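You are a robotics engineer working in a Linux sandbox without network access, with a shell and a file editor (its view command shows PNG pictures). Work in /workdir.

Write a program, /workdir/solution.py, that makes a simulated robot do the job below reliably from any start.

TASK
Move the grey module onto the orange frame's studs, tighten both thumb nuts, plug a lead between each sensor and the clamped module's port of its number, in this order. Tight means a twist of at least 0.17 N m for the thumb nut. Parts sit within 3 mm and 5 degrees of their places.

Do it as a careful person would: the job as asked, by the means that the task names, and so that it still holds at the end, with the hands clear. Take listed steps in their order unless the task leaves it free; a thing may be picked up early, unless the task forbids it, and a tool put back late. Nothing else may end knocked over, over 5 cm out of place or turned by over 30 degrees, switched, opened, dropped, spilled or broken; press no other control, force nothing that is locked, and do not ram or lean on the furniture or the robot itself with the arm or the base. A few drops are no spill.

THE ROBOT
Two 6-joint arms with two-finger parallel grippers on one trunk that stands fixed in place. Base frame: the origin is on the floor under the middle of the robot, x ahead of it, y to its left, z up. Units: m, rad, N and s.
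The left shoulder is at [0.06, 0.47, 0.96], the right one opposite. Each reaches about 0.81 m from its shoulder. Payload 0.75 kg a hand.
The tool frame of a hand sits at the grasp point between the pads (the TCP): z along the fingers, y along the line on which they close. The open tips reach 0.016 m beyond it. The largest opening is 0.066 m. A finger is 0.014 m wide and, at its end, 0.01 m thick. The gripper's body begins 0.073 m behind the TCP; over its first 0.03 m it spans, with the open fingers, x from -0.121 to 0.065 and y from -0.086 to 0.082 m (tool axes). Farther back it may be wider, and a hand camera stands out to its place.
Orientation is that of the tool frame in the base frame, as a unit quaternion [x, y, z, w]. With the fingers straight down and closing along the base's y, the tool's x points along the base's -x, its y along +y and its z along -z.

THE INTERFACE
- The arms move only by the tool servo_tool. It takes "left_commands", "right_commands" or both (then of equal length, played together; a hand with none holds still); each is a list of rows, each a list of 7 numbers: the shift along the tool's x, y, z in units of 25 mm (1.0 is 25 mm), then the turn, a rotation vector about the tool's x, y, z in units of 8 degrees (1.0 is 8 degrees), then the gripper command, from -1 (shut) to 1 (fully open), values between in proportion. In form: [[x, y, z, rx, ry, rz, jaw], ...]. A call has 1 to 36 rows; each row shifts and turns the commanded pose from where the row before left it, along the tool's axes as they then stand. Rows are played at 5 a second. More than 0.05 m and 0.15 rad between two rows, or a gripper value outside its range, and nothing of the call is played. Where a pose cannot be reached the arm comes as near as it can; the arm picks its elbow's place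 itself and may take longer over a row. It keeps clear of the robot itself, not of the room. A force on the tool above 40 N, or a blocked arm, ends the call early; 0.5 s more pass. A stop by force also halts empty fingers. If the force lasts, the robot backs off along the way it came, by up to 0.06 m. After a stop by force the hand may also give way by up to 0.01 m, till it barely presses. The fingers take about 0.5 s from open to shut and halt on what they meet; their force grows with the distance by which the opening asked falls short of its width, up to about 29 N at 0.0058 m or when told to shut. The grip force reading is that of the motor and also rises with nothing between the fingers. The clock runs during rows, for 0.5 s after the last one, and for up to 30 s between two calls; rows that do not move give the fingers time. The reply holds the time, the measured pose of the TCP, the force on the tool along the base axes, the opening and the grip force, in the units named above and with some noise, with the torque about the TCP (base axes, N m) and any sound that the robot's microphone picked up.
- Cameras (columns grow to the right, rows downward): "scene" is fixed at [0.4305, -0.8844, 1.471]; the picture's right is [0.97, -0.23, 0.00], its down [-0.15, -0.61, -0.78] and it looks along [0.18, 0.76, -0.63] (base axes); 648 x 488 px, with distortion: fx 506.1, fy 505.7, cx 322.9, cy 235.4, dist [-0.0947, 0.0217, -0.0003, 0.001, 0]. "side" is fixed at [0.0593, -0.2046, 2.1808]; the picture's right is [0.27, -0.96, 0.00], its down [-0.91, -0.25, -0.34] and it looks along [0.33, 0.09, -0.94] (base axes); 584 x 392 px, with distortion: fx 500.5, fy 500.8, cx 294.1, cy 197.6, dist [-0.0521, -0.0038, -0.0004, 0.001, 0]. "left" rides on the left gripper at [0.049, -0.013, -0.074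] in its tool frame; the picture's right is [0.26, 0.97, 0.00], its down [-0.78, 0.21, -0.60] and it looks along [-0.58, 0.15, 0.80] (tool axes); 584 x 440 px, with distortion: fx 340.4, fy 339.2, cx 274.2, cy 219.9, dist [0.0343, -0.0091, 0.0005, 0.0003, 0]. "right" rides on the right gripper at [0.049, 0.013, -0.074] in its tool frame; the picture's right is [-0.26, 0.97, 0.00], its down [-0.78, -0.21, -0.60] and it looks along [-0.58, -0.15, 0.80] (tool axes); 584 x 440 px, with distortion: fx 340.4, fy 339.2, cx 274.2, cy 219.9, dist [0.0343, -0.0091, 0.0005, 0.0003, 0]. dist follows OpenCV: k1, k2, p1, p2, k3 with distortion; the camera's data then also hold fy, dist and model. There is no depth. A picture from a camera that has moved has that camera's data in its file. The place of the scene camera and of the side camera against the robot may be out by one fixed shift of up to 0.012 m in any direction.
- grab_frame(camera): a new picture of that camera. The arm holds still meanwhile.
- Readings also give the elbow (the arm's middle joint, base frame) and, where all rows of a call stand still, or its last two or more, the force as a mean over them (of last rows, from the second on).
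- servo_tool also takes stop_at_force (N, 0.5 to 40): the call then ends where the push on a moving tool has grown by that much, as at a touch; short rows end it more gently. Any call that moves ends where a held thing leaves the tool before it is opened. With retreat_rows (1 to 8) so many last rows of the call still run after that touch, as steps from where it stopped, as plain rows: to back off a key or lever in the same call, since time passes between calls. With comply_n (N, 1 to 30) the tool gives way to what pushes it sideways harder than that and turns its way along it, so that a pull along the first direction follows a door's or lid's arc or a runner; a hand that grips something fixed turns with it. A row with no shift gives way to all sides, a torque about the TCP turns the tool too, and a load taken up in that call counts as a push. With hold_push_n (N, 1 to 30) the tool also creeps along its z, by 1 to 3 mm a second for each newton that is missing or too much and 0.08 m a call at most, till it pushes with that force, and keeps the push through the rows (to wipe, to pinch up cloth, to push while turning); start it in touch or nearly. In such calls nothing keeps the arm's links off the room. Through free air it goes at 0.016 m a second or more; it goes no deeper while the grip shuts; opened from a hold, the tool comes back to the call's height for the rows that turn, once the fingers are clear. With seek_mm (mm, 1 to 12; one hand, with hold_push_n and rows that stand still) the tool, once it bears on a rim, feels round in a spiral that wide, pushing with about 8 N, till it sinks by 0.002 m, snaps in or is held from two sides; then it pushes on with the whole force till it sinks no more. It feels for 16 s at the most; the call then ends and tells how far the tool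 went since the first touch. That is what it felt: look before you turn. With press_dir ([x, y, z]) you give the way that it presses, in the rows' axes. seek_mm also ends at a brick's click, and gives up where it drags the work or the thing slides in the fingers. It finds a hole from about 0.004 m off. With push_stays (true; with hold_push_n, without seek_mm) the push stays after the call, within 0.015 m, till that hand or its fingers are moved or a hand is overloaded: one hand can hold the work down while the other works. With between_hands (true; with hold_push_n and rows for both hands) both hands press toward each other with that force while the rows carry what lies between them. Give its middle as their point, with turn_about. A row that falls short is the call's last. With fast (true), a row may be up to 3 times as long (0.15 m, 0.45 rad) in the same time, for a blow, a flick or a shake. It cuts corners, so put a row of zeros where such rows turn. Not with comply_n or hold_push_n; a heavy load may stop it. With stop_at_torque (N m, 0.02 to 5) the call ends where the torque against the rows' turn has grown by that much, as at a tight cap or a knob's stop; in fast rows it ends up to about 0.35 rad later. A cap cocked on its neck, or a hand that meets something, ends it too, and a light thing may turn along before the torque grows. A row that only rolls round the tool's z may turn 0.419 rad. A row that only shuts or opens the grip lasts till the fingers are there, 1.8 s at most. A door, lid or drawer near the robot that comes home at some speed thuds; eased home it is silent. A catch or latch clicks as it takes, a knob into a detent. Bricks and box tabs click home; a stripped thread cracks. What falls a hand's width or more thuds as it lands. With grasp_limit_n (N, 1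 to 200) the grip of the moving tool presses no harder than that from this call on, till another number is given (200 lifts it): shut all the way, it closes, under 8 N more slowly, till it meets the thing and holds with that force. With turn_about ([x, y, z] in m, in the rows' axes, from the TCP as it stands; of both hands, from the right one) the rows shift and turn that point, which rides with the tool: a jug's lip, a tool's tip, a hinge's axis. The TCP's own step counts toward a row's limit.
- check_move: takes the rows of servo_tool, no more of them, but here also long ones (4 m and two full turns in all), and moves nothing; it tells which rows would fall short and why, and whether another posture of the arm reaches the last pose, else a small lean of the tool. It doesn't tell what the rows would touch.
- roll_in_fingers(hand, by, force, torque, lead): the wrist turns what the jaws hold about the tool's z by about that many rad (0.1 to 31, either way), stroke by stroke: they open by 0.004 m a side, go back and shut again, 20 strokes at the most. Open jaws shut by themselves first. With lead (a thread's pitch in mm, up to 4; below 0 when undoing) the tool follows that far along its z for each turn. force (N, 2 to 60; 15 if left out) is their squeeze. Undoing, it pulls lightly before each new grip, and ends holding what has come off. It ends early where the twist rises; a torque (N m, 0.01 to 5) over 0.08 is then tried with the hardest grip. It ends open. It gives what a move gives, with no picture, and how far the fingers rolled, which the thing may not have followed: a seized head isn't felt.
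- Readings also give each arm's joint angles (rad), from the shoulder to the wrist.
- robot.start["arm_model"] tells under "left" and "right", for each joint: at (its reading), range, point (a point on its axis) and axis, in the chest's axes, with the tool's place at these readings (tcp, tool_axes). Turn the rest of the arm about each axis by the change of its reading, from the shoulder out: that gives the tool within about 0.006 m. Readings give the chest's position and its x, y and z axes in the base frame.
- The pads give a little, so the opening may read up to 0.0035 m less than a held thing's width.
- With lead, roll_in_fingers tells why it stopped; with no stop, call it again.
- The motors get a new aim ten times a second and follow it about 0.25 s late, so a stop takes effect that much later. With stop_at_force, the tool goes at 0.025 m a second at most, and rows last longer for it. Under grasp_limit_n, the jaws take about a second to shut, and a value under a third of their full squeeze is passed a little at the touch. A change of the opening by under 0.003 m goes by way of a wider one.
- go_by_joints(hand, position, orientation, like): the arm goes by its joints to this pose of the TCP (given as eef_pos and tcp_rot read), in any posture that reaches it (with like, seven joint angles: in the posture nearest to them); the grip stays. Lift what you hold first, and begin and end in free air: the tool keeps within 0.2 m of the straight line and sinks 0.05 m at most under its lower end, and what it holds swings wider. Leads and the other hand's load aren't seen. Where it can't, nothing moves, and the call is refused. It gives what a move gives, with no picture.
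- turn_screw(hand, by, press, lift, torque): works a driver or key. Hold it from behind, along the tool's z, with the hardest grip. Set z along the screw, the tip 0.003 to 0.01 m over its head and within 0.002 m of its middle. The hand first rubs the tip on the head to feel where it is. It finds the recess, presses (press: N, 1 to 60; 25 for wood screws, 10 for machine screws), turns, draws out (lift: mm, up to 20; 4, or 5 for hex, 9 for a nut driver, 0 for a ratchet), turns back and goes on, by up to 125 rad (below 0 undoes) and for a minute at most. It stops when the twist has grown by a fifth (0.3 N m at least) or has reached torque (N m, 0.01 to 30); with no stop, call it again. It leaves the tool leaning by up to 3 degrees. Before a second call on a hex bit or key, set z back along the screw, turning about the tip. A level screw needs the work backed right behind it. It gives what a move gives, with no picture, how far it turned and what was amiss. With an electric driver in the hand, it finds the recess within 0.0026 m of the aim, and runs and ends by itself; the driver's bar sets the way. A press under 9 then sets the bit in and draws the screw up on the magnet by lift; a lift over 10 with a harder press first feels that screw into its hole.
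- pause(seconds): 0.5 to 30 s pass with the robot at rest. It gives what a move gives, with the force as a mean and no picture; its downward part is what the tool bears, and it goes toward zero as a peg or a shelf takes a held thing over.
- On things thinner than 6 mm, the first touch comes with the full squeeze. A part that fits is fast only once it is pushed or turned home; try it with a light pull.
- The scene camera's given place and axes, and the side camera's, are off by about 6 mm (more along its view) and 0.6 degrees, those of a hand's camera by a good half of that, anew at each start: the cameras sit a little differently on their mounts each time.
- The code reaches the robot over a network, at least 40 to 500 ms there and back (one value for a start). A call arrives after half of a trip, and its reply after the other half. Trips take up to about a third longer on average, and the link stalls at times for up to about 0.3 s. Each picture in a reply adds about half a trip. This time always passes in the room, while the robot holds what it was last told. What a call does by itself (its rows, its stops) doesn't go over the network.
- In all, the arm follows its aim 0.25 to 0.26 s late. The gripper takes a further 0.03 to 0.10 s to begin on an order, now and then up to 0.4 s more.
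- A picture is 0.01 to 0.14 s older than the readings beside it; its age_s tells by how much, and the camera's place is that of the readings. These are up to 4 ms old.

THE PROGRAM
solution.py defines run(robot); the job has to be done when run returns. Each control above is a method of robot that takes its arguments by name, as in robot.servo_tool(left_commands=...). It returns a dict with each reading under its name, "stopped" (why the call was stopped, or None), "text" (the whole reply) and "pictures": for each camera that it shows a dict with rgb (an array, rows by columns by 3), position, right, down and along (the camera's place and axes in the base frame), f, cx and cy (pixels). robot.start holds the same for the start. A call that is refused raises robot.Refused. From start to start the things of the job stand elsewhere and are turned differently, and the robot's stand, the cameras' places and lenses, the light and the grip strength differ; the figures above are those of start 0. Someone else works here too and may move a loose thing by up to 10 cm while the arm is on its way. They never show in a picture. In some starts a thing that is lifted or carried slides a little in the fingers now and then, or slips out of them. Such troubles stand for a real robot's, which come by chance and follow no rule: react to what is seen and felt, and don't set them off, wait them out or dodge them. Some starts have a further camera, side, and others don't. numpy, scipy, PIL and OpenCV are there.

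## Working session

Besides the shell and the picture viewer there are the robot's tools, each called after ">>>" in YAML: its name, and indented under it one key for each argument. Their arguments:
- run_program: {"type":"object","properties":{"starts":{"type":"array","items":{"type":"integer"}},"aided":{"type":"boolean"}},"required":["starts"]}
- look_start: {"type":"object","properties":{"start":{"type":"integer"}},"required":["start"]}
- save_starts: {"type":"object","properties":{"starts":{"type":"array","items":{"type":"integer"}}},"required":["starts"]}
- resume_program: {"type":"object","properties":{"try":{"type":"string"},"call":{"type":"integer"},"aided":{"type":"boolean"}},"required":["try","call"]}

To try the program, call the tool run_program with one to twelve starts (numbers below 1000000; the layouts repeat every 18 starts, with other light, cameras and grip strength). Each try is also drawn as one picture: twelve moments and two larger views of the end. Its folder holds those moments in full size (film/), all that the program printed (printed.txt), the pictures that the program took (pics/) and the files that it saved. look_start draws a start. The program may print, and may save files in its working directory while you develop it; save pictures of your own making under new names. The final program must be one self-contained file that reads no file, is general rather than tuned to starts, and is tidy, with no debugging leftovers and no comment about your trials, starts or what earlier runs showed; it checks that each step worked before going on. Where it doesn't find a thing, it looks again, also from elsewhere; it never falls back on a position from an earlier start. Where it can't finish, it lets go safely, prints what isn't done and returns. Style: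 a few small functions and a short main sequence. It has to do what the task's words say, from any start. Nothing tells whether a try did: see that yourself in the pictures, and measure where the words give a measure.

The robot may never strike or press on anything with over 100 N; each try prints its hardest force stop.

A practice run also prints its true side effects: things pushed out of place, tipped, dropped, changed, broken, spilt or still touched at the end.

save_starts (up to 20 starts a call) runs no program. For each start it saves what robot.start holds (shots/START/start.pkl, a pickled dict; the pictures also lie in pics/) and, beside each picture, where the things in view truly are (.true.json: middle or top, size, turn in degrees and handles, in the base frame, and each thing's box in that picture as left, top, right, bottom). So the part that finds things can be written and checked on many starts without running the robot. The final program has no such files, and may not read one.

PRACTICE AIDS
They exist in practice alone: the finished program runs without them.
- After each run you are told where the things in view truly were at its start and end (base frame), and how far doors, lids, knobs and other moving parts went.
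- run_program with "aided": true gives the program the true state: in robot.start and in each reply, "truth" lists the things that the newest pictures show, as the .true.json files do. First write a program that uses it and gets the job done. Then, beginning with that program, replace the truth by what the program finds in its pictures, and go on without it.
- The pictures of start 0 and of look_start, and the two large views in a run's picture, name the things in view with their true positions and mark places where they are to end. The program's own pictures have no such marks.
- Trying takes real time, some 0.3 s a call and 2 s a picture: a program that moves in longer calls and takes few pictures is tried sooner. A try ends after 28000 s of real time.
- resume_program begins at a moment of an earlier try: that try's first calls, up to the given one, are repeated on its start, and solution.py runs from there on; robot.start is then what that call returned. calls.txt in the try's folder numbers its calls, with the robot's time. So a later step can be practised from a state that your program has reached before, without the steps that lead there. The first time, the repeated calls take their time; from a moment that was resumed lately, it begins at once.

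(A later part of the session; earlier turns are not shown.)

```bash
cd /workdir; cat src/66_leads.py
```

```text
# ---------------------------------------------------------------- taking a lead from the table

PLUG_BALLS = np.array([(0, 0, .004, .004), (0, 0, .016, .0075), (0, 0, .03, .007), (0, 0, .042, .007)])
PLUG_BOX, PLUG_OPENING = ((-.0065, -.0065, 0), (.0065, .0065, .046)), .03
HOLD, STUB, DROOP = .033, .04, .035  # where the pads take a plug; cable left under a pinch; the cable's bending radius
CABLE_BALLS = np.array([[0, 0, PLUG + STUB, CABLE_RADIUS]])


def middle(plug):
    return apply(plug, HOLD * Z)


def level(v):
    return unit(v * [1, 1, 0])


def place_plugs(job, plugs):
    """Notes where loose plugs lie."""
    job.plugs = plugs
    job.room.clear('loose')
    for k, plug in enumerate(plugs):
        job.room.put(('loose', k), plug, *PLUG_BOX)
        job.room.open_up(middle(plug))


def lying_plugs(job, view, point, half):
    """Notes the plugs that a view shows lying on the table or the plate near a point, and gives them."""
    fits, plugs = [], []
    for z in (job.room.table, job.room.frame[2, 3]):
        near_plate = (np.abs(apply(inv(job.room.frame), point)[:2]) < PLATE + half - .1).all()
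        if z == job.room.table or near_plate:
            found = find_plugs(view, flat(*point[:2], z + PLUG_RADIUS), half, np.arange(0, 360, 10) * DEG,
                               spread([.004, .004, .0015], [.05, .05, .15]))
            fits += [fit for fit in found if -.004 < job.room.solid(middle(fit.T), skip='loose') < .016]
    for fit in sorted(fits, key=lambda fit: -fit.support):
        if all(norm(middle(fit.T) - middle(plug)) > .012 for plug in plugs):
            plugs.append(fit.T)
    place_plugs(job, plugs + [old for old in job.plugs if all(norm(middle(old) - middle(new)) > .02 for new in plugs)])
    return plugs


def trace_cable(view, plug):
    """Places along the cable of a lying plug, each given as the pose of a plug that would lie there."""
    cable, trail, sunk = cv2.GaussianBlur(yellow(view), (0, 0), 1.2), [], (PLUG_RADIUS - CABLE_RADIUS) * Z
    point, way = apply(plug, PLUG * Z) - sunk / 2, level(plug[:3, 2])
    for _ in range(24):
        ways = about(2, np.arange(-48, 49, 3) * DEG) @ way
        score = view.sample(cable, point + ways[:, None] * np.linspace(.004, .012, 5)[:, None])[0].mean(1)
        if score.max() < .5:
            break
        way = unit((score ** 6 * (ways @ way) ** 2) @ ways)
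        point = np.r_[(point + .01 * way)[:2], (middle(plug) - sunk)[2]]
        trail.append(pose(axes_along(way, Z), point + sunk - HOLD * way))
    return trail


def tries_at(job, plug):
    return sum(norm(middle(plug) - p) < .015 for p in job.tried)


def doubt(job, view, plug):
    """What speaks against a lying plug: cables across or beside it, and earlier tries at it."""
    around = apply(flat(*middle(plug), heading(plug[:3, 2])), overhead(view, -.003, (0, 0), (.012, .022), .001))
    return 12 * view.sample(yellow(view), around)[0].mean() + tries_at(job, plug)


def lying_grip(job, plug):
    """The best (cost, pose) of the right hand to take a lying plug with; the cost is infinite if there is none."""
    arm, plugs, poses, costs = job.right, job.plugs, [], []
    for skew, way, tilt, roll in itertools.product((0, 15, -15, 30, -30, 42, -42), (0, 180), range(0, 56, 9), (0, 180)):
        R = leaning(heading(plug[:3, 2]) + (skew + way) * DEG, tilt * DEG, roll * DEG)
        reach = .0163 - (.0052 - .0049 * np.sin(tilt * DEG)) / np.cos(tilt * DEG)
        poses.append(pose(R, middle(plug) - R @ [.0027, 0, reach - .004 * np.sin(tilt * DEG)]))
        costs.append(1.5 * (skew * DEG) ** 2 + .6 * (tilt * DEG) ** 2)
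    place_plugs(job, [other for other in plugs if other is not plug])
    costs = costs + arm.descent_costs(poses, PLUG_OPENING)
    place_plugs(job, plugs)
    return costs.min(), poses[costs.argmin()]


def cable_pinches(job, view, plug):
    """The ways (cost, None, pose) in which the right hand can pinch the cable of a lying plug."""
    for k, spot in enumerate(trace_cable(view, plug)[3::2]):
        job.room.open_up(middle(spot))
        cost, T = lying_grip(job, spot)
        if cost < np.inf:
            yield cost + .05 * k + doubt(job, view, spot), None, T


def locate_lead(job):
    """A loose plug and the pose to take it with; where none can be taken, None and a pose to pinch a cable with.

    A lead that lies on the plate comes first, before others arch over it."""
    arm, frame, pinches = job.right, job.room.frame[:3, 3], []
    around = ((-.1, -.24), (.03, -.28), (.15, -.19), (-.02, -.4), (-.16, -.08), (-.03, 0), (.14, -.36), (-.16, .1), (0, .24))
    points = [*job.room.take_falls(), *map(middle, job.plugs), *(frame + (x, y, -PLATE_HEIGHT) for x, y in around * 2)]
    arm.grip(WIDEST)
    for attempt, point in enumerate(points):
        place_plugs(job, [plug for plug in job.plugs if norm(middle(plug) - point) > .01])
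        view = overview(job, arm, point, .22, attempt)
        plugs = lying_plugs(job, view, point, .2)
        urgent = [plug for plug in plugs if plug[2, 3] > frame[2] and tries_at(job, plug) < 2]
        choices = [(cost + 5 * middle(plug)[0] + doubt(job, view, plug), plug, T) for plug in urgent or plugs
                   for cost, T in [lying_grip(job, plug)] if cost < np.inf and tries_at(job, plug) < 2]
        say('plugs', [(middle(p) * 1000).round().tolist() for p in plugs], [round(c[0], 2) for c in choices])  #DEV
        if not choices:
            pinches += [pinch for plug in urgent or plugs for pinch in cable_pinches(job, view, plug)]
        if choices or (pinches and (urgent or len(points) - attempt < 2 * len(around) - 1)):
            return min(choices or pinches, key=lambda choice: choice[0])[1:]
    raise Trouble('no loose lead is to be seen')


def toward(arm, shift):
    """Postures that take a hand straight on by a shift, as nearly as its joints allow."""
    q = arm.joints_for(shifted(arm.pose, shift))
    return arm.straight(arm.tool_at(np.clip(q, np.minimum(LOWEST + arm.offsets + .15, arm.joints), HIGHEST + arm.offsets - .02)))


def lifted(arm, height):
    return toward(arm, max(height - arm.pose[2, 3], 0) * Z)


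def raise_lead(job, arm):
    """Lifts a lead clear of the table, on a slant that keeps its lower plug from catching under the plate.

    Where it catches all the same, it is drawn out level first."""
    for _ in range(3):
        _, y, z = arm.pose[:3, 3] - job.room.frame[:3, 3]
        aside = min(-.27 - y, 0) * (y < -.05 and z < .045)
        if not arm.follow(toward(arm, aside * Y + max(.28 - z, 0) * Z), .5)['short']:
            return
        arm.follow(toward(arm, (job.room.frame[2, 3] + (.03 if y < -.19 else .1) - arm.pose[2, 3]) * Z), .5)
        arm.follow(toward(arm, -.12 * Y), .4)
    raise Trouble('the lead is caught on something')


def lay_down(job, arm):
    """Lays the lead that a hand holds out on a free part of the table, where the right hand gets at it."""
    ends = ((-.03, -.22), (-.03, -.42)) if arm is job.right else ((-.15, -.12), (-.15, .08))
    start, end = (job.room.frame[:3, 3] + (x, y, -PLATE_HEIGHT) for x, y in ends)
    axes = [leaning(heading(end - arm.shoulder) + turn * DEG, tilt * DEG, roll * DEG)
            for turn, tilt, roll in itertools.product((0, 40, -40), (0, 15, 35), range(0, 360, 45))]
    courses = [[pose(R, start + .34 * Z), pose(R, start + .2 * Z), pose(R, end + .035 * Z)] for R in axes]
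    costs = [.2 * np.abs(arm.joints_for(course[0]) - arm.joints).sum() + between(R @ arm.hold[2, :3], start - end) * (arm.held > 0)
             for course, R in zip(courses, axes)]
    course = cheapest(courses, course_costs(arm, courses) + costs)
    raise_lead(job, arm)
    arm.insist([arm.joints_for(course[0])], 'with a lead', pace=.5)
    for T in course[1:]:
        arm.slide(T)
    let_go(arm, PLUG_OPENING)
    job.room.falls.append(end + .3 * (start - end))


def shift_lead(job, T):
    """Pinches a lying cable at pose T of the right hand and lays its lead out anew."""
    arm = job.right
    arm.slide(shifted(T, .003 * Z))
    arm.settle(shifted(T, .003 * Z), within=2 * MM, tries=3)
    bear_down(arm, shifted(T, -.006 * Z), np.zeros(3), (0, 1))
    arm.grip(0., grasp_limit_n=200)
    say('pinched', arm.width, (arm.pose - T)[:3, 3] * 1000)  #DEV
    arm.press(arm.pose, (0, 0, 0), 0 * Z)
    if not .0012 < arm.width < .007:
        raise Trouble('the right hand missed the cable')
    lay_down(job, arm)


def plug_in_view(view, guess, covariance):
    """Fit of a plug near a guessed pose."""
    starts = [guess @ pose(p=.005 * step) for step in (0 * Z, X, -X, Y, -Y, Z, -Z)]
    return max((Fit([view], plug_edges, guess, covariance, (12, 8, 6, 4, 3), T) for T in starts), key=lambda fit: fit.support)


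def pick_lead(job):
    """Takes a lying plug into the right hand; a lead that lies badly for that is first laid out anew."""
    arm = job.right
    for _ in range(4):
        plug, T = locate_lead(job)
        job.tried.append(apply(T, .011 * Z))
        park(job.left)
        arm.grip(PLUG_OPENING)
        arm.move(shifted(T, .045 * Z))
        arm.settle(shifted(T, .03 * Z), within=2 * MM, tries=3)
        if plug is not None:
            return pick_plug(job, plug, T)
        shift_lead(job, T)
    raise Trouble('no plug comes to lie where the right hand can take it')


def pick_plug(job, plug, T):
    """The right hand, which is over pose T, takes up a lying plug."""
    arm = job.right
    fit = plug_in_view(look(arm), plug, spread([.003, .003, .0015], [.03, .03, .08]))
    say('plug seen', mmdeg(gap(fit.T, plug)), int(fit.support), round(fit.share, 2), 'tilt', round(between(T[:3, 2], -Z) / DEG))  #DEV
    place_plugs(job, [other for other in job.plugs if norm(middle(other) - middle(plug)) > .045])
    if fit.share < .5:
        raise Trouble('the plug is no longer where it was')
    T = shifted(T, (middle(fit.T) - middle(plug)) * [1, 1, .5])
    arm.slide(shifted(T, .003 * Z))
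    if arm.settle(T, within=1.5 * MM, tries=5) < 4 * MM:
        arm.grip(0., grasp_limit_n=200)
    if abs(arm.width - 2 * PLUG_RADIUS) > .003:
        raise Trouble('the right hand missed the plug')
    axis = arm.pose[:3, :3].T @ plug[:3, 2] * [1, 0, 1]
    arm.carry(PLUG_BALLS, inv(pose(axes_along(axis, Y), apply(inv(arm.pose), middle(fit.T)) * [1, 0, 1]) @ pose(p=-HOLD * Z)))
    arm.slide(shifted(arm.pose, .05 * Z))
```

```bash
cd /workdir; cat src/67_pass.py; cat src/60_job.py
```

```text
# ---------------------------------------------------------------- passing a lead from hand to hand

PLUG_TILT, CATCH_OPENING, RISE = 68 * DEG, .05, .13
ORBIT = np.array([[0, -.12, .14], [.085, -.085, .14]])


def plug_grip(azimuth):
    """Pose of the tool that holds an upright plug, from the plug's tip."""
    R = leaning(azimuth, PLUG_TILT)
    return pose(R, HOLD * Z - R @ [.0027, 0, .006])


def cable_grip(azimuth):
    """Pose of the tool that pinches the cable over an upright plug, from the plug's tip."""
    R = leaning(azimuth, PLUG_TILT, np.pi)
    return pose(R, (PLUG + STUB) * Z - R @ [.0027, 0, .003])


def along(arm, length):
    """The point so far from the tip of the plug that a hand holds, or that hangs under its pinch."""
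    return apply(arm.pose @ inv(arm.hold), length * Z)


def path_cost(arm, qs, opening=None, margin=.012, alone=False):
    """What a row of postures costs in room and ease; infinite if it can't be followed."""
    slack, turn = arm.slack(qs).min(), np.abs(np.diff(qs, axis=0)).max(initial=0)
    free = arm.clearance(qs[::-2], opening, alone).min() if slack > 0 and turn < .5 else -1
    return 6 * max(.25 - slack, 0) + turn + 60 * max(margin - free, 0) if free > 0 else np.inf


def course_costs(arm, courses, *options):
    """The costs of courses, each of poses joined by straight lines."""
    return np.array([path_cost(arm, np.vstack([arm.joints_for(course[0]), *map(arm.straight, course[1:], course)]), *options)
                     for course in courses])


def onward_costs(arm, courses, sequels, costs, most):
    """For each course, the least cost of a sequel that begins near the posture in which it ends."""
    ends, starts = (np.array([arm.joints_for(course[k]) for course in some]) for some, k in ((courses, -1), (sequels, 0)))
    change = (np.abs(ends[:, None] - starts) * [1, 1, 1, 1, 1, .5]).max(2)
    return np.where(change < most, costs + .5 * change, np.inf).min(1)


def cheapest(choices, costs):
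    say('course', np.argmin(costs), np.round(costs, 1) if len(costs) < 16 else round(min(costs), 2))  #DEV
    if not np.isfinite(min(costs)):
        raise Trouble('no posture suits the lead')
    return choices[np.argmin(costs)]


def passing_spot(job):
    """A place in front of the sensors where both hands reach the tip of a hanging plug."""
    x, y, z = job.room.frame[:3, 3]
    return np.array([min(x - .1, .42), np.clip(y, -.04, .02), z + .18])


def hanging_end(root, way, length):
    """Where the tip of a plug comes to hang from this length of cable, which leaves a point in the given way."""
    bend = DROOP * (1 + way[2])
    return root + bend * way * [1, 1, 0] / max(norm(way[:2]), .3) - (length - bend + PLUG) * Z


def taut_courses(arm, root):
    """Courses that draw the cable of a held plug straight down from a point, the plug in line, and their costs.

    Each begins with the cable slack, and the plug farther out to the side."""
    courses, costs = [], []
    for turn, lean in itertools.product(np.arange(-60, 61, 12) * DEG, np.array([14, 26, 38]) * DEG):
        axes = about(2, heading(root - arm.shoulder) + turn) @ about(1, lean)
        R = axes @ axes_along(arm.hold[2, :3], Z).T
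        boot = pose(R, root - R @ apply(inv(arm.hold), PLUG * Z))
        courses.append([shifted(boot, -.125 * level(axes[:, 2]) - (RISE - .02) * Z),
                        *(shifted(boot, (STUB - CABLE + slack) * axes[:, 2]) for slack in (.055, -.02))])
        costs.append(2 * lean + .2 * abs(turn))
    return courses, course_costs(arm, courses, None, .02, True) + costs


def high_root(job):
    """Where the left hand pinches a lead that hangs from it to the passing spot."""
    return passing_spot(job) + (PLUG + STUB + RISE) * Z


def hold_up(job):
    """Lifts a lead by the plug in the right hand till the other one hangs at the passing spot."""
    arm, tip, courses, costs = job.right, passing_spot(job), [], []
    for turn, tilt, roll in itertools.product((0, 20, -20, 40, -40), (60, 75), (0, 45, -45, 90, -90, 135, -135, 180)):
        R = leaning(heading(tip - arm.shoulder) + turn * DEG, tilt * DEG, roll * DEG)
        root, way = R @ apply(inv(arm.hold), PLUG * Z), R @ arm.hold[2, :3]
        high = pose(R, tip - hanging_end(root, way, CABLE))
        courses.append([high, shifted(high, -.06 * Z - .05 * level(R[:, 2]))])
        costs.append(2 * max(way[2], 0) - level(R[:, 2]) @ way + .005 * abs(turn))
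    costs = costs + course_costs(arm, courses) + onward_costs(arm, courses, *taut_courses(arm, high_root(job)), 1.5)
    high = arm.joints_for(cheapest(courses, costs)[0])
    raise_lead(job, arm)
    arm.insist([np.r_[arm.joints[0], high[1:]], high], 'with a lead', pace=.5)


def turn_down(job):
    """The right hand brings its plug down beside the left one, tip first; then the left one rises."""
    left, right = job.arms
    root = along(left, PLUG + STUB)
    right.slide(shifted(right.pose, -.06 * Z - .05 * level(right.pose[:3, 2])))
    courses, costs = taut_courses(right, high_root(job))
    paths = [np.linspace(right.joints, right.joints_for(course[0]), 16) for course in courses]
    for k, qs in enumerate(paths):
        span = norm(chain(right.shoulder, qs)[2] - root, axis=1)
        costs[k] += path_cost(right, qs, None, .03) + 50 * max(span.max() - max(span[0], .18), 0)
    right.insist(cheapest(paths, costs)[-1:], 'with a lead', pace=.6)
    left.slide(shifted(left.pose, high_root(job) - root))


def let_hang(job):
    """The right hand draws the kinks out of the cable over its plug, and lets go; gives where the tip comes to hang."""
    left, right = job.arms
    root = along(left, PLUG + STUB)
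    courses, costs = taut_courses(right, root)
    courses = [[right.pose, *course[1:]] for course in courses]
    _, slack, taut = cheapest(courses, costs + course_costs(right, courses) + [norm(gap(c[0], c[1])) for c in courses])
    way = unit(slack[:3, 3] - taut[:3, 3])
    right.slide(slack)
    bear_down(right, taut, apply(inv(right.hold), PLUG * Z), (2,), step=.007, up=way)
    length = norm(along(right, PLUG) - root)
    say('taut', round(length * 1000), 'lean', round(between(way, Z) / DEG), 'alpha', round(between(right.hold[2, :3], -Z) / DEG), right.hold[2, 0].round(1)); film(job)  #DEV
    right.press(right.pose, (0, 0, 0), 0 * Z)
    right.grip(CATCH_OPENING)
    right.slide(shifted(right.pose, -.05 * right.pose[:3, 2]))
    return root - .025 * level(way) - (length + PLUG - .012) * Z


def find_hanging(arm, plug, half):
    """Pose of a plug that hangs near a guessed one, once it has stopped swinging; or None."""
    misses = 0
    for _ in range(8):
        view = look(arm)
        fit, before = find_free_plug(view, apply(plug, PLUG * Z), half), plug
        say('hanging', arm.hand, fit and (int(fit.support), round(fit.share, 2), (middle(fit.T) - middle(plug)) * 1000, fit.T[:3, 2], plug_truth(fit.T)))  #DEV
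        plug, misses = (fit.T, misses) if fit else (plug, misses + 1)
        moved, sight = middle(plug) - middle(before), unit(middle(plug) - view.T[:3, 3])
        if fit and norm(moved - .5 * sight * (moved @ sight)) < max(.006, half / 6):
            return plug
        if misses == 2:
            break
        arm.call('pause', seconds=1.3)
    return None


def approach(arm, grip, tip):
    """Two poses from which to look at a hanging plug, and that of the grip on it."""
    return [eyeing(arm, grip[:3, :3], tip + .04 * Z, distance) for distance in (.19, .135)] + [shifted(grip, tip)]


def sight_hanging(arm, course, tip):
    """Comes up to a hanging plug along a course laid out for its likely tip; gives its pose."""
    arm.grip(CATCH_OPENING)
    arm.room.put(('hanging',), pose(p=tip), (-.01, -.01, 0), (.01, .01, .12))
    try:
        arm.move(course[0])
    finally:
        arm.room.clear('hanging')
    for rise in (0, .07, -.045):
        higher = shifted(course[0], rise * Z)
        if rise and course_costs(arm, [[arm.pose, higher]])[0] < np.inf:
            arm.slide(higher)
        if (plug := find_hanging(arm, pose(p=tip + rise * Z), .06)) is not None:
            arm.slide(shifted(course[1], middle(plug) - tip - HOLD * Z))
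            if (plug := find_hanging(arm, plug, .025)) is not None:
                return plug
    raise Trouble('the %s camera does not see the plug hang still' % arm.hand)


def catch(arm, course, tip, length):
    """Shuts a hand on a hanging lead, so far from its plug's tip; gives the grip."""
    plug = sight_hanging(arm, course, tip)
    point = apply(plug, min(length, PLUG) * Z) + max(length - PLUG, 0) * unit(plug[:3, 2] + Z)
    grip, across = shifted(course[2], -tip - length * Z), course[2][:3, 1]
    lean = across * (np.cross(Z, plug[:3, 2]) @ across) * (length < PLUG)
    poses = [pose(rot(share * lean), point) @ grip for share in (1, .7, .4, 0)]
    courses = [[arm.pose, shifted(T, -.04 * level(T[:3, 2])), T] for T in poses]
    _, before, T = cheapest(courses, course_costs(arm, courses, CATCH_OPENING, .004) + 8 * norm(lean) * np.arange(4))
    arm.slide(before)
    arm.slide(T)
    arm.settle(T, within=2 * MM, tries=3)
    arm.grip(0., grasp_limit_n=200)
    say('caught', arm.hand, arm.width)  #DEV
    return inv(pose(axes_along(Z + np.cross(lean, Z)), point) @ pose(p=-length * Z)) @ arm.pose


def escort_spots(sensor):
    """Where the tip of the second plug dangles while the first goes into a sensor, then where it may be taken."""
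    return [sensor + (-.06, .1, .085)] + [sensor + .105 * about(2, a * DEG)[:, 0] + .08 * Z for a in range(165, 226, 15)]


def pinch_cable(job, sensor):
    """The left hand takes the cable just over the plug that hangs at the passing spot."""
    arm, tip = job.left, passing_spot(job)
    grips = [cable_grip(heading(tip - arm.shoulder) + turn * DEG) for turn in range(-50, 51, 10)]
    courses = [approach(arm, G, tip) + [shifted(G, spot) for spot in (tip + RISE * Z, *escort_spots(sensor)[:2])] for G in grips]
    costs = [2 * between(level(G[:3, 2]), -Y) for G in grips]
    grip = catch(arm, cheapest(courses, course_costs(arm, courses, CATCH_OPENING, .012, True) + costs), tip, PLUG + STUB)
    if not .0012 < arm.width < .007:
        raise Trouble('the left hand missed the cable')
    arm.carry(CABLE_BALLS, grip)


def catch_courses(job, tip, socket, anchor, alone):
    """Courses of the right hand to a hanging plug that suit the socket, and their costs.

    The cable, where it leads to a plug at the anchor, should lead away from the hand."""
    arm = job.right
    courses = [approach(arm, plug_grip(heading(tip - arm.shoulder) + turn * DEG), tip) for turn in range(-60, 61, 10)]
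    ways = np.array([level(course[-1][:3, 2]) for course in courses])
    costs = course_costs(arm, courses, CATCH_OPENING, .012, alone) + onward_costs(arm, courses, *ways_in(job, plug_grip(0), socket), 1)
    return courses, costs + .3 * np.arccos(ways @ -level(job.left.pose[:3, 2])) + 20 * ways @ (tip - anchor)


def take_hanging(job, tip, socket, anchor):
    """The right hand takes the plug that hangs from the left one."""
    own_plug(job.right, catch(job.right, cheapest(*catch_courses(job, tip, socket, anchor, False)), tip, HOLD))


def own_plug(arm, grip):
    """Checks that a hand has shut on a plug, and notes how it holds it."""
    if abs(arm.width - 2 * PLUG_RADIUS) > .003:
        raise Trouble('the right hand missed the plug')
    arm.carry(PLUG_BALLS, held_plug(arm, grip))


def held_plug(arm, grip):
    """The grip on a plug as the hand's own camera shows it."""
    held = inv(grip)
    axes, centre = axes_along(held[:3, 2] * [1, 0, 1], Y), middle(held) * [1, 0, 1]
    shifts = np.array([pose(p=(0, y, z - HOLD)) for y in np.arange(-6, 7) * 1.5 * MM for z in np.arange(-6, 7) * 1.5 * MM])
    guesses = [arm.pose @ pose(about(1, pitch) @ axes, centre) @ shifts for pitch in np.arange(-40, 41, 5) * DEG]
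    covariance = carried(spread([.004, .0007, .004], [.015, .15, .015]), arm.pose, apply(arm.pose, held[:3, 3]))
    fit = max(fit_plugs(look(arm), guesses, covariance, 8), key=lambda fit: fit.support)
    say('held plug', (middle(inv(arm.pose) @ fit.T) - centre) * 1000, 'alpha', round(between(fit.T[:3, 2], -arm.pose[:3, 2]) / DEG), int(fit.support), round(fit.share, 2), arm.width, plug_truth(fit.T))  #DEV
    if fit.share < .5:
        raise Trouble('the right camera does not make out the plug in its hand')
    return inv(fit.T) @ arm.pose


# ---------------------------------------------------------------- the job


class Job:
    """The two arms and all that they have learnt."""

    def __init__(self, robot):
        self.robot, self.room = robot, Room(robot.start['chest position'])
        self.left, self.right = self.arms = [Arm(robot, hand, self.room) for hand in SIDE]
        self.left.other, self.right.other = self.right, self.left
        for arm in self.arms:
            arm.lens = mounting(arm.side)
        self.calibration, self.sensors, self.module, self.setbacks = None, None, None, 0
        self.nuts, self.turned, self.plugs, self.tried = [], dict.fromkeys(SIDE, 0), [], []


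def parking(arm):
    return pose(leaning(0, 0), arm.shoulder + [.24, -.06 * arm.side, .08])


def is_parked(arm):
    return np.abs(arm.joints_for(parking(arm)) - arm.joints).max() < .1


def park(arm):
    if not is_parked(arm):
        arm.move(parking(arm))


def first_sight(job):
    """Finds the frame from high up and measures the cameras' mounts on the way."""
    for arm in job.arms:
        park(arm)
    for target, roll in itertools.product(((.48, 0, .78), (.45, .15, .78), (.45, -.15, .78)), (0, 2.4)):
        views = []
        for arm in job.arms:
            views.append([look(arm), face(arm, np.array(target), .4, roll=roll)])
            park(arm)
            arm.lens = measure_lens(arm, views[-1])
        for arm, (_, view) in zip(job.arms, views):
            view.T = shifted(arm.tool_at(view.reading), view.rounding) @ arm.lens
        found = [(view, fit) for _, view in views if (fit := find_frame(view))]
        if found:
            return found
    raise Trouble('the orange frame is nowhere to be seen')


def survey(job):
    """Learns where the frame and its sensors are, and how far each joint's reading is off, by looking from many sides."""
    found = first_sight(job)
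    job.calibration = calibration = Calibration(job.arms, job.room)
    for view, fit in found:
        calibration.add(view, fit)
    calibration.solve()
    job.room.depth = job.room.frame[0, 3] + PLATE[0] + .02
    digits = np.zeros((4, 4))
    for arm in job.arms:
        good = 0
        for turn, tilt, roll, distance in ((0, 20, 0, .26), (30, 15, 80, .24), (-30, 55, 140, .24), (35, 60, -140, .22),
                                           (0, 30, -70, .2), (-25, 45, 0, .2), (20, 35, 40, .3), (-20, 25, -30, .3)):
            view = face(arm, job.room.frame[:3, 3], distance, turn * DEG, tilt * DEG, roll * DEG)
            fit = find_frame(view, job.room.frame[:3, 3], .3)
            if fit:
                calibration.add(view, fit)
                calibration.solve()
                digits = np.maximum(digits, digit_scores(view, fit.T))
                good += 1
            if good == 6:
                break
        if good < 4:
            raise Trouble('the %s camera does not make out the frame' % arm.hand)
        park(arm)
    order = list(max(itertools.permutations(range(4)), key=lambda order: digits[order, range(4)].sum()))
    say('labels', order, digits[order, range(4)])  #DEV
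    if np.sort(digits[order, range(4)])[1] < .75:
        raise Trouble('the numbers of the sensors cannot be read')
    job.sensors = apply(job.room.frame, SENSORS[order])
```

```bash
cd /workdir; cat lg.sh; cat harness.py; cat e17.py; ls runs/033_start5 | head; wc -l runs/033_start*/say.txt
```

```text
#!/bin/bash
# lg.sh run pattern
sed -n '/shift/,$p' runs/$1/say.txt | grep -E "$2" | sed 's/array//g; s/np.float64//g; s/  */ /g; s/\[ /[/g' | cut -c1-${3:-190}
import pickle, time, traceback, sys, os
np.set_printoptions(precision=2, suppress=True, linewidth=170)
LOG, TAG, JOB, NCALL, FAULTS, STEP = [], [''], [None], [0], [], [0]
def tag(t): TAG[0] = t; say('--', t)
_print, SAY, MOVES = print, open('say.txt', 'w'), []
def say(*a): _print('[%d %.0fs]' % (NCALL[0], JOB[0].t if JOB[0] and hasattr(JOB[0], 't') else 0), *a, flush=True, file=SAY)
def print(*a): say('!!', *a); _print('[%d]' % NCALL[0], *a, flush=True)
_play = Arm.play
def play(self, aims, **options):
    e = dict(hand=self.hand, tag=TAG[0], aim0=self.aim.copy(), before=self.reading, aims=np.array(aims), strain=self.strain.copy(), options=options, held=self.held, offsets=self.offsets)
    MOVES.append(e)
    for f in FAULTS:
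        if f[:2] == [STEP[0], TAG[0]] and (a := getattr(JOB[0], f[2])).held:
            f[3] -= 1
            if f[3] == 0: say('FAULT', f); a.call('servo_tool', **{a.hand + '_commands': [[0] * 6 + [min(1, 2 * (a.width + .015) / WIDEST - 1)]] * 5 + [[0] * 6 + [-1]] * 3})
    try:
        r = _play(self, aims, **options); e.update(short=r['short'], torque=r[self.hand + '_wrist_torque']); return r
    finally: e.update(after=self.reading, n=NCALL[0], force=self.force, width=self.width)
Arm.play = play
def mmdeg(g): return np.round(g * np.r_[[1000] * 3, [57.3] * 3], 1)
_look = look
def look(arm):
    v = _look(arm)
    LOG.append(dict(tag=TAG[0], hand=arm.hand, n=NCALL[0], jpg=cv2.imencode('.jpg', v.rgb, [cv2.IMWRITE_JPEG_QUALITY, 97, cv2.IMWRITE_JPEG_SAMPLING_FACTOR, cv2.IMWRITE_JPEG_SAMPLING_FACTOR_444])[1], focal=v.focal, centre=v.centre, dist=v.dist, T=v.T, reading=v.reading,
                    rounding=v.rounding, gape=v.gape, lens=arm.lens, offsets=arm.offsets, pose=arm.pose, frame=arm.room.frame, truth=JOB[0].truth if JOB[0] else None))
    return v
class Spy:
    def __init__(s, robot): s.robot, s.start, s.Refused = robot, robot.start, robot.Refused
    def __getattr__(s, name):
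        def call(**k):
            r = getattr(s.robot, name)(**k); NCALL[0] += 1
            if JOB[0]:
                JOB[0].t = r.get('time', getattr(JOB[0], 't', 0))
                if 'truth' in r: JOB[0].truth = r['truth']
            if name != 'grab_frame':
                x = extra(r)
                if x: say(name, {a: b for a, b in k.items() if 'commands' not in a}, '|', x)
            return r
        return call
def extra(r): return ' / '.join(l for l in r['text'].split('\n') if not l.startswith(('time', 'left_', 'right_', 'chest', 'left joints', 'right joints', 'stops so far')))
def tr(job, name): return [np.round(np.array(t['centre']) * 1000) for t in job.truth or [] if name in t['name']]
def checkpoint(job, name):
    rb = job.robot; job.robot = None
    for a in job.arms: a.robot = None
    pickle.dump((job, NCALL[0]), open('ck_%s.pkl' % name, 'wb')) if False else pickle.dump((flatten(job), NCALL[0]), open('ck_%s.pkl' % name, 'wb'))
    job.robot = rb
    for a in job.arms: a.robot = rb
    print('CHECKPOINT', name, 'call', NCALL[0])
def flatten(job):
    c = job.calibration
    return dict(job={k: v for k, v in job.__dict__.items() if k not in ('robot', 'room', 'left', 'right', 'arms', 'calibration')}, room=job.room.__dict__,
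                arms=[{k: v for k, v in a.__dict__.items() if k not in ('robot', 'room', 'other')} for a in job.arms],
                cal={k: v for k, v in c.__dict__.items() if k not in ('arms', 'room')})
def restore(job, path):
    d, NCALL[0] = pickle.load(open(path, 'rb'))
    job.__dict__.update(d['job']); job.room.__dict__.update(d['room'])
    for a, x in zip(job.arms, d['arms']): a.__dict__.update(x); a.note(job.robot.start)
    JOB[0].t = job.robot.start['time']
    job.calibration = Calibration(job.arms, job.room); job.calibration.__dict__.update(d['cal'])
def run(robot):
    job = JOB[0] = Job(Spy(robot)); job.truth = job.truth0 = robot.start.get('truth'); t0 = time.process_time()
    try: experiment(job)
    except Exception: say(traceback.format_exc()); print(traceback.format_exc()[-500:])
    finally:
        pickle.dump(LOG, open('log.pkl', 'wb')); pickle.dump(MOVES, open('moves.pkl', 'wb')); print('cpu', round(time.process_time() - t0))
def start_no(): return int(os.getcwd().split('start')[-1].split('_')[0])
SURVEYS = {4: '009', 1: '009', 0: '019', 5: '019', 9: '019', 13: '019'}
def begin(job):
    if job.robot.start['time'] > 1: restore(job, '/workdir/runs/%s_start%d/ck_survey.pkl' % (SURVEYS[start_no()], start_no()))
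    else: tag('survey'); survey(job); checkpoint(job, 'survey')
def nut_truth(foot): return [(t['centre'][2], t['yaw'], t['tilt']) for t in JOB[0].truth or [] if 'nut' in t['name'] and norm(t['centre'] - foot) < .03]
def plug_truth(T):
    P = [t for t in JOB[0].truth or [] if t['name'] == 'lead plug' and norm(t['centre'] - apply(T, .027 * Z)) < .04]
    return [('true', np.round((t['centre'] - apply(T, .027 * Z)) * 1000, 1), t['tilt'], 'est', round(between(T[:3, 2], Z) / DEG)) for t in P]
def film(job, n=1, cam='scene'):
    r = job.robot.grab_frame(camera=cam); say('film', [(t['centre'], t['tilt']) for t in job.truth or [] if t['name'] == 'lead plug' and t['centre'][2] > .76])
def force_rest(job, tilts):
    global nut_rests
    keep = nut_rests
    for tilt in tilts:
        def only(job, taker, nut):
            rests, costs = keep(job, taker, nut)
            good = (np.abs(rests[:, 2, 2] - np.cos(tilt * DEG)) < .1) & (rests[:, 1, 3] > .2)
            return rests[good], np.random.default_rng(start_no()).uniform(0, 3, good.sum())
        nut_rests = only
        try: locate_nut(job, job.left); move_nut(job, job.left)
        finally: nut_rests = keep
def experiment(job):
    global fit_nut, tries_at, inspect_plugs
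    s = start_no()
    FAULTS.extend({0: [[0, 'nut left', 'left', 3]], 8: [[0, 'nut right', 'right', 3]], 10: [[2, 'round', 'right', 1]], 17: [[3, 'pinch', 'right', 1]]}.get(s, []))
    todo = {2: [90], 5: [90], 6: [90, 180]}.get(s, [])
    _fit, _tries, _inspect, once = fit_nut, tries_at, inspect_plugs, [1]
    def fit_nut(job, arm):
        if todo: tag('drop'); t = todo[:]; todo.clear(); force_rest(job, t); tag('nut left')
        _fit(job, arm)
    if s == 12:
        def tries_at(job, plug): return 2 if not job.tried else _tries(job, plug)
    if s in (14, 15):
        def inspect_plugs(job, sockets):
            if once and len(sockets) == 8:
                once.clear(); socket = job.sensors[3 if s == 14 else 1]; tag('sabotage'); unplug(job, socket)
                job.right.slide(shifted(job.right.pose, .03 * Z - .03 * X)); withdraw(job.right); park(job.right); film(job)
                job.room.put(('plug', *socket), pose(p=socket - TIP * Z), *PLUG_BOX); tag('final')
            _inspect(job, sockets)
    undone = do_job(job); persist(job, leave); print('RESULT', undone, job.t)
calls.txt
film
film.png
pics
printed.txt
say.txt
solution.py
   402 runs/033_start0/say.txt
   365 runs/033_start10/say.txt
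   757 runs/033_start12/say.txt
   397 runs/033_start13/say.txt
   469 runs/033_start14/say.txt
    83 runs/033_start15/say.txt
   671 runs/033_start17/say.txt
   404 runs/033_start2/say.txt
  1765 runs/033_start5/say.txt
   759 runs/033_start6/say.txt
   381 runs/033_start7/say.txt
   354 runs/033_start8/say.txt
  6807 total
```

```bash
cd /workdir; for s in 0 2 7 8 10 13 14 15 5 6 12 17; do echo "== $s"; grep -v '^cpu' runs/033_start$s/printed.txt | head -14 | cut -c1-130; done; ls -la --time-style=full-iso runs/033_start*/say.txt | awk '{print $7, $9}'; ls -ld --time-style=full-iso runs/033_start*/solution.py | awk '{print $7, $9}'
```

```text
== 0
[132] fit_nut: a part slipped out of the left hand
[1050] RESULT None 3076.8
[1050] cpu 181
== 2
[1068] RESULT None 2775.6
[1068] cpu 169
== 7
[53] mount_module: the module is no longer where it was
[137] fit_nut: a part slipped out of the left hand
[298] fit_nut: a part slipped out of the right hand
[792] fit_lead: no loose lead is to be seen
[852] fit_lead: the right hand missed the plug
[1009] RESULT None 2537.2
[1009] cpu 217
== 8
[315] fit_nut: a part slipped out of the right hand
[910] RESULT None 2322.2
[910] cpu 169
== 10
[504] fit_lead: a part slipped out of the right hand
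[902] RESULT None 2125.0
[902] cpu 182
== 13
[1020] RESULT None 2730.2
[1020] cpu 164
== 14
[904] fit_lead: the left hand missed the cable
[927] fit_lead: the left hand missed the cable
[950] fit_lead: the left hand missed the cable
[1003] fit_lead: the left hand missed the cable
[1141] RESULT None 2862.4
[1141] cpu 288
== 15
[177] fit_nut: a part slipped out of the left hand
[195] fit_nut: the nut is no longer where it was
[214] fit_nut: the nut is no longer where it was
[232] fit_nut: the nut is no longer where it was
[251] fit_nut: the nut is no longer where it was
[268] fit_nut: the nut is no longer where it was
[276] RESULT the right nut is not tight, and the steps after it are not done 801.4
[276] cpu 98
== 5
[52] mount_module: the module is no longer where it was
[491] fit_lead: the right hand missed the plug
[644] fit_lead: the part does not go into its place
[782] fit_lead: the part does not go into its place
[972] fit_lead: the right hand missed the plug
[1021] fit_lead: no posture suits the lead
[1053] fit_lead: the right camera does not make out the plug in its hand
[1270] fit_lead: the part does not go into its place
[1370] fit_lead: the part does not go into its place
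[1463] fit_lead: the part does not go into its place
[1468] regroup: the right arm was held up on its way with a lead
[1543] fit_lead: the left camera does not see the plug hang still
[1567] fit_lead: the left camera does not see the plug hang still
[1591] fit_lead: the left camera does not see the plug hang still
== 6
[1053] fit_lead: the plug does not come out
[1068] fit_lead: the right hand missed the plug
[1122] fit_lead: no loose lead is to be seen
[1176] fit_lead: no loose lead is to be seen
[1236] fit_lead: no loose lead is to be seen
[1293] fit_lead: no loose lead is to be seen
[1390] fit_lead: no loose lead is to be seen
[1451] fit_lead: no loose lead is to be seen
[1505] fit_lead: no loose lead is to be seen
[1559] fit_lead: no loose lead is to be seen
[1621] fit_lead: no loose lead is to be seen
[1680] fit_lead: the right hand missed the cable
[1772] fit_lead: no posture suits the lead
[1794] fit_lead: no posture suits the lead
== 12
[520] fit_lead: the right hand missed the plug
[541] fit_lead: the right hand missed the plug
[562] fit_lead: the right hand missed the plug
[1016] fit_lead: no loose lead is to be seen
[1071] fit_lead: no loose lead is to be seen
[1124] fit_lead: no loose lead is to be seen
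[1182] fit_lead: no loose lead is to be seen
[1237] fit_lead: no loose lead is to be seen
[1289] fit_lead: no loose lead is to be seen
[1362] fit_lead: no loose lead is to be seen
[1417] fit_lead: no loose lead is to be seen
[1469] fit_lead: no loose lead is to be seen
[1524] fit_lead: no loose lead is to be seen
[1579] fit_lead: no loose lead is to be seen
== 17
[770] fit_lead: a part slipped out of the right hand
[1140] fit_lead: the right hand missed the plug
[1194] fit_lead: no loose lead is to be seen
[1249] fit_lead: no loose lead is to be seen
[1311] fit_lead: no loose lead is to be seen
[1366] fit_lead: no loose lead is to be seen
[1421] fit_lead: no loose lead is to be seen
[1499] fit_lead: no loose lead is to be seen
[1553] fit_lead: no loose lead is to be seen
[1608] fit_lead: no loose lead is to be seen
[1670] fit_lead: no loose lead is to be seen
[1724] fit_lead: no loose lead is to be seen
[1775] fit_lead: the plug is no longer where it was
[1802] RESULT no lead joins sensor and port number 1 5240.3
18:02:48.424723943 runs/033_start0/say.txt
17:43:10.404683343 runs/033_start10/say.txt
20:07:27.872981717 runs/033_start12/say.txt
17:56:59.468711916 runs/033_start13/say.txt
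18:02:08.504722567 runs/033_start14/say.txt
17:00:52.920595891 runs/033_start15/say.txt
18:44:38.580810454 runs/033_start17/say.txt
18:02:26.504723188 runs/033_start2/say.txt
00:28:42.057513135 runs/033_start5/say.txt
19:16:19.224875958 runs/033_start6/say.txt
17:51:29.620700548 runs/033_start7/say.txt
17:45:22.984687913 runs/033_start8/say.txt
16:41:59.659108227 runs/033_start0/solution.py
16:41:11.862939373 runs/033_start10/solution.py
16:41:13.915878536 runs/033_start12/solution.py
16:42:01.182735081 runs/033_start13/solution.py
16:41:12.601789136 runs/033_start14/solution.py
16:40:22.330226324 runs/033_start15/solution.py
16:42:02.338373744 runs/033_start17/solution.py
16:40:21.706277107 runs/033_start2/solution.py
16:42:02.016963215 runs/033_start5/solution.py
16:40:22.161031035 runs/033_start6/solution.py
16:40:21.551648237 runs/033_start7/solution.py
16:41:12.418921449 runs/033_start8/solution.py
```

```bash
cd /workdir; grep -n -E -- '-- |!!|plugs |plug seen|NOT SEATED|held plug|hanging|taut|caught|stopped|snap|pop' runs/033_start5/say.txt | sed -n '/pick/,$p' | sed 's/array//g; s/np.float64//g; s/  */ /g; s/\[ /[/g' | cut -c1-200 | head -70
```

```text
110:[475 1110s] -- pick
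111:[479 1121s] plugs [[263.0, -299.0, 745.0], [303.0, -299.0, 745.0], [350.0, -286.0, 745.0]] [(1.43), (1.51), (1.75)]
112:[484 1131s] plug seen [-0.2 -1. -0.7 0.1 -0. 0. ] 65 0.83 tilt 9
114:[491 1138s] servo_tool {'grasp_limit_n': 200} | stopped in row 1 (right hand): the force on the tool passed its limit at 40 N (the readings are from after the stop); the commanded pose is now the 
115:[491 1138s] !! fit_lead: the right hand missed the plug
117:[497 1150s] -- pick
118:[500 1158s] plugs [[391.0, -291.0, 745.0], [351.0, -287.0, 745.0]] [(1.96), (1.76)]
119:[506 1171s] plug seen [-2.2 -1.2 -0.4 -0. -0. 0.2] 68 0.89 tilt 0
121:[518 1210s] -- pinch
124:[522 1217s] hanging left (63, (0.89), ([1.63, 17.97, 0.22]), ([-0.08, 0.07, 0.99]), [('true', ([-4.9, 1.4, 0.9]), 6, 'est', 6)])
125:[524 1220s] hanging left (62, (0.87), ([-1.64, -6.02, -8.04]), ([-0.1 , 0.02, 0.99]), [('true', ([-3.4, 7.2, 9. ]), 6, 'est', 6)])
126:[526 1224s] hanging left (57, (0.8), ([1.6 , 7.69, 10.3 ]), ([-0.08, 0.04, 1. ]), [('true', ([-4.8, -0.4, -1.3]), 6, 'est', 5)])
127:[528 1227s] hanging left (58, (0.81), ([-0.2 , -1.03, -2.07]), ([-0.09, 0.06, 0.99]), [('true', ([-4.7, 0.8, 0.8]), 6, 'est', 6)])
129:[533 1235s] caught left 0.0032
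130:[533 1235s] -- swap
140:[544 1261s] taut 196 lean 14 alpha 90 -1.0
142:[548 1266s] -- first
144:[552 1282s] hanging right (67, (0.89), ([-14.03, 12.71, 9.84]), ([-0.14, -0.02, 0.99]), [('true', ([-8.4, -3.3, 0.4]), 9, 'est', 8)])
145:[554 1286s] hanging right (70, (0.92), ([-1.54, -1.35, 0.87]), ([-0.15, -0.03, 0.99]), [('true', ([-7. , -2. , -0.5]), 9, 'est', 9)])
146:[556 1290s] hanging right (67, (0.89), ([0.32, -0.17, 0.25]), ([-0.08, 0.01, 1. ]), [('true', ([-6.8, -1.6, 0.3]), 9, 'est', 4)])
148:[559 1298s] caught right 0.0139
149:[560 1298s] held plug [3.09 -0.11 -6. ] alpha 75 44 0.68 0.0139 [('true', ([-0.2, 3. , 1.3]), 9, 'est', 4)]
151:[566 1319s] -- sensor
153:[569 1321s] held plug [-4.51 -0.63 5.72] alpha 63 41 0.69 0.0138 [('true', ([-7.8, -1.5, -0.9]), 13, 'est', 13)]
155:[580 1330s] held plug [-0.12 -0.79 0.17] alpha 60 48 0.8 0.0138 [('true', ([-8.3, -1.5, 0.5]), 3, 'est', 3)]
157:[588 1336s] held plug [0.53 -0.6 -0.32] alpha 56 43 0.74 0.0137 [('true', ([-8. , -1.6, -0.2]), 1, 'est', 4)]
159:[599 1345s] held plug [-0.55 -0.65 0.31] alpha 59 44 0.79 0.0137 [('true', ([-7.3, -1. , -0.5]), 3, 'est', 3)]
161:[608 1352s] held plug [0.32 -0.63 -0.18] alpha 58 48 0.84 0.0137 [('true', ([-7.4, -0.6, 0.5]), 1, 'est', 2)]
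163:[617 1358s] held plug [-0.32 -0.72 0.23] alpha 59 44 0.77 0.0137 [('true', ([-8. , -1.8, 0.1]), 2, 'est', 2)]
165:[627 1366s] held plug [-0.13 -0.79 0.18] alpha 59 50 0.84 0.0138 [('true', ([-8.4, -1.8, 0.3]), 0, 'est', 0)]
167:[637 1373s] held plug [0.22 -0.68 -0.37] alpha 59 48 0.85 0.0137 [('true', ([-7.1, -1.3, -0. ]), 1, 'est', 1)]
169:[644 1378s] !! fit_lead: the part does not go into its place
172:[657 1413s] -- pinch
175:[661 1421s] hanging left (70, (0.92), ([19.49, 21.37, -0.81]), ([0. , -0.41, 0.91]), [('true', ([-5.3, 3.2, 3.5]), 23, 'est', 24)])
176:[663 1424s] hanging left (66, (0.88), ([2.68, -1.25, -0.55]), ([-0.02, -0.43, 0.9 ]), [('true', ([-5.1, 2.3, 4. ]), 22, 'est', 25)])
177:[665 1427s] hanging left (64, (0.85), ([0.33, 2.64, 3.04]), ([-0.02, -0.39, 0.92]), [('true', ([-5.4, -0.1, 1. ]), 22, 'est', 23)])
179:[668 1434s] caught left 0.0032
180:[668 1434s] -- swap
193:[682 1465s] taut 234 lean 14 alpha 59 -0.9
195:[686 1470s] -- first
197:[689 1474s] hanging right (68, (0.91), ([3.25, 10.05, 4.88]), ([-0.08, -0.21, 0.97]), [('true', ([1.1, 3.2, -0.8]), 15, 'est', 13)])
198:[691 1479s] hanging right (62, (0.82), ([11.89, 7.33, 1.22]), ([-0.15, -0.25, 0.96]), [('true', ([-4.2, -1.4, -1.1]), 16, 'est', 17)])
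199:[693 1482s] hanging right (59, (0.78), ([0.2 , -0.62, 0.13]), ([-0.12, -0.22, 0.97]), [('true', ([-7.3, -4.6, -1.1]), 15, 'est', 15)])
201:[696 1496s] caught right 0.0137
202:[697 1496s] held plug [-1.73 -0.75 -5.17] alpha 69 43 0.69 0.0137 [('true', ([-6.6, -1.1, -1.5]), 13, 'est', 13)]
204:[703 1516s] -- sensor
206:[706 1518s] held plug [-0.12 -0.73 0.22] alpha 69 50 0.81 0.0137 [('true', ([-6.8, -2. , 0.2]), 1, 'est', 0)]
208:[714 1524s] held plug [-0.06 -0.77 0.08] alpha 69 52 0.83 0.0137 [('true', ([-8.3, -1. , -0.6]), 0, 'est', 0)]
210:[721 1529s] held plug [0.07 -0.74 -0.04] alpha 69 50 0.81 0.0137 [('true', ([-7.8, -1.3, -0.7]), 0, 'est', 1)]
212:[730 1535s] held plug [-0.05 -0.76 0.01] alpha 69 49 0.79 0.0137 [('true', ([-7.6, -1.4, -0.6]), 0, 'est', 0)]
214:[742 1543s] held plug [-0.23 -0.7 0.36] alpha 65 55 0.87 0.0137 [('true', ([-7. , -1. , 0.5]), 4, 'est', 5)]
216:[754 1553s] held plug [-0.63 -0.7 1.04] alpha 61 48 0.76 0.0138 [('true', ([-7.7, -1.4, 0.1]), 3, 'est', 4)]
218:[764 1560s] held plug [0.36 -0.58 -0.98] alpha 59 45 0.72 0.0138 [('true', ([-6.7, -0.6, -0. ]), 0, 'est', 2)]
220:[773 1567s] held plug [-0.36 -0.72 1.09] alpha 61 52 0.82 0.0138 [('true', ([-7.6, -1.3, -0.4]), 2, 'est', 2)]
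222:[782 1574s] !! fit_lead: the part does not go into its place
226:[807 1649s] -- pick
227:[810 1658s] plugs [[368.0, -445.0, 745.0], [432.0, -306.0, 744.0]] [(1.84), (2.16)]
228:[815 1668s] plug seen [-1.3 -1.8 -0.3 -0. 0.1 0.2] 66 0.87 tilt 0
230:[822 1694s] -- pinch
233:[826 1702s] hanging left (72, (0.95), ([-4.85, 30.02, 5.49]), ([-0.09, -0.48, 0.87]), [('true', ([-4.4, 2.1, 2.9]), 27, 'est', 29)])
234:[828 1705s] hanging left (72, (0.95), ([-0.94, -0.06, -1.02]), ([-0.09, -0.48, 0.87]), [('true', ([-4.5, 2.1, 4. ]), 27, 'est', 29)])
235:[830 1708s] hanging left (69, (0.91), ([0.77, 1.67, 2.56]), ([-0.07, -0.45, 0.89]), [('true', ([-5.2, 0.6, 1.5]), 27, 'est', 27)])
237:[834 1716s] caught left 0.0031
238:[834 1716s] -- swap
252:[849 1748s] taut 238 lean 14 alpha 90 1.0
254:[853 1753s] -- first
256:[857 1766s] hanging right (67, (0.89), ([25.4 , 17.83, 5.64]), ([-0.14, -0.1 , 0.99]), [('true', ([-14.2, -7.1, 0.5]), 13, 'est', 10)])
257:[859 1770s] hanging right (67, (0.89), ([-13.92, -3.71, 0.54]), ([-0.14, -0.11, 0.98]), [('true', ([-6.3, -0.4, -0. ]), 12, 'est', 10)])
258:[861 1775s] hanging right (66, (0.88), ([6.66, 0.54, 0.32]), ([0.02, -0.01, 1. ]), [('true', ([-9. , -2.3, 0.8]), 12, 'est', 1)])
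260:[864 1781s] caught right 0.0135
```

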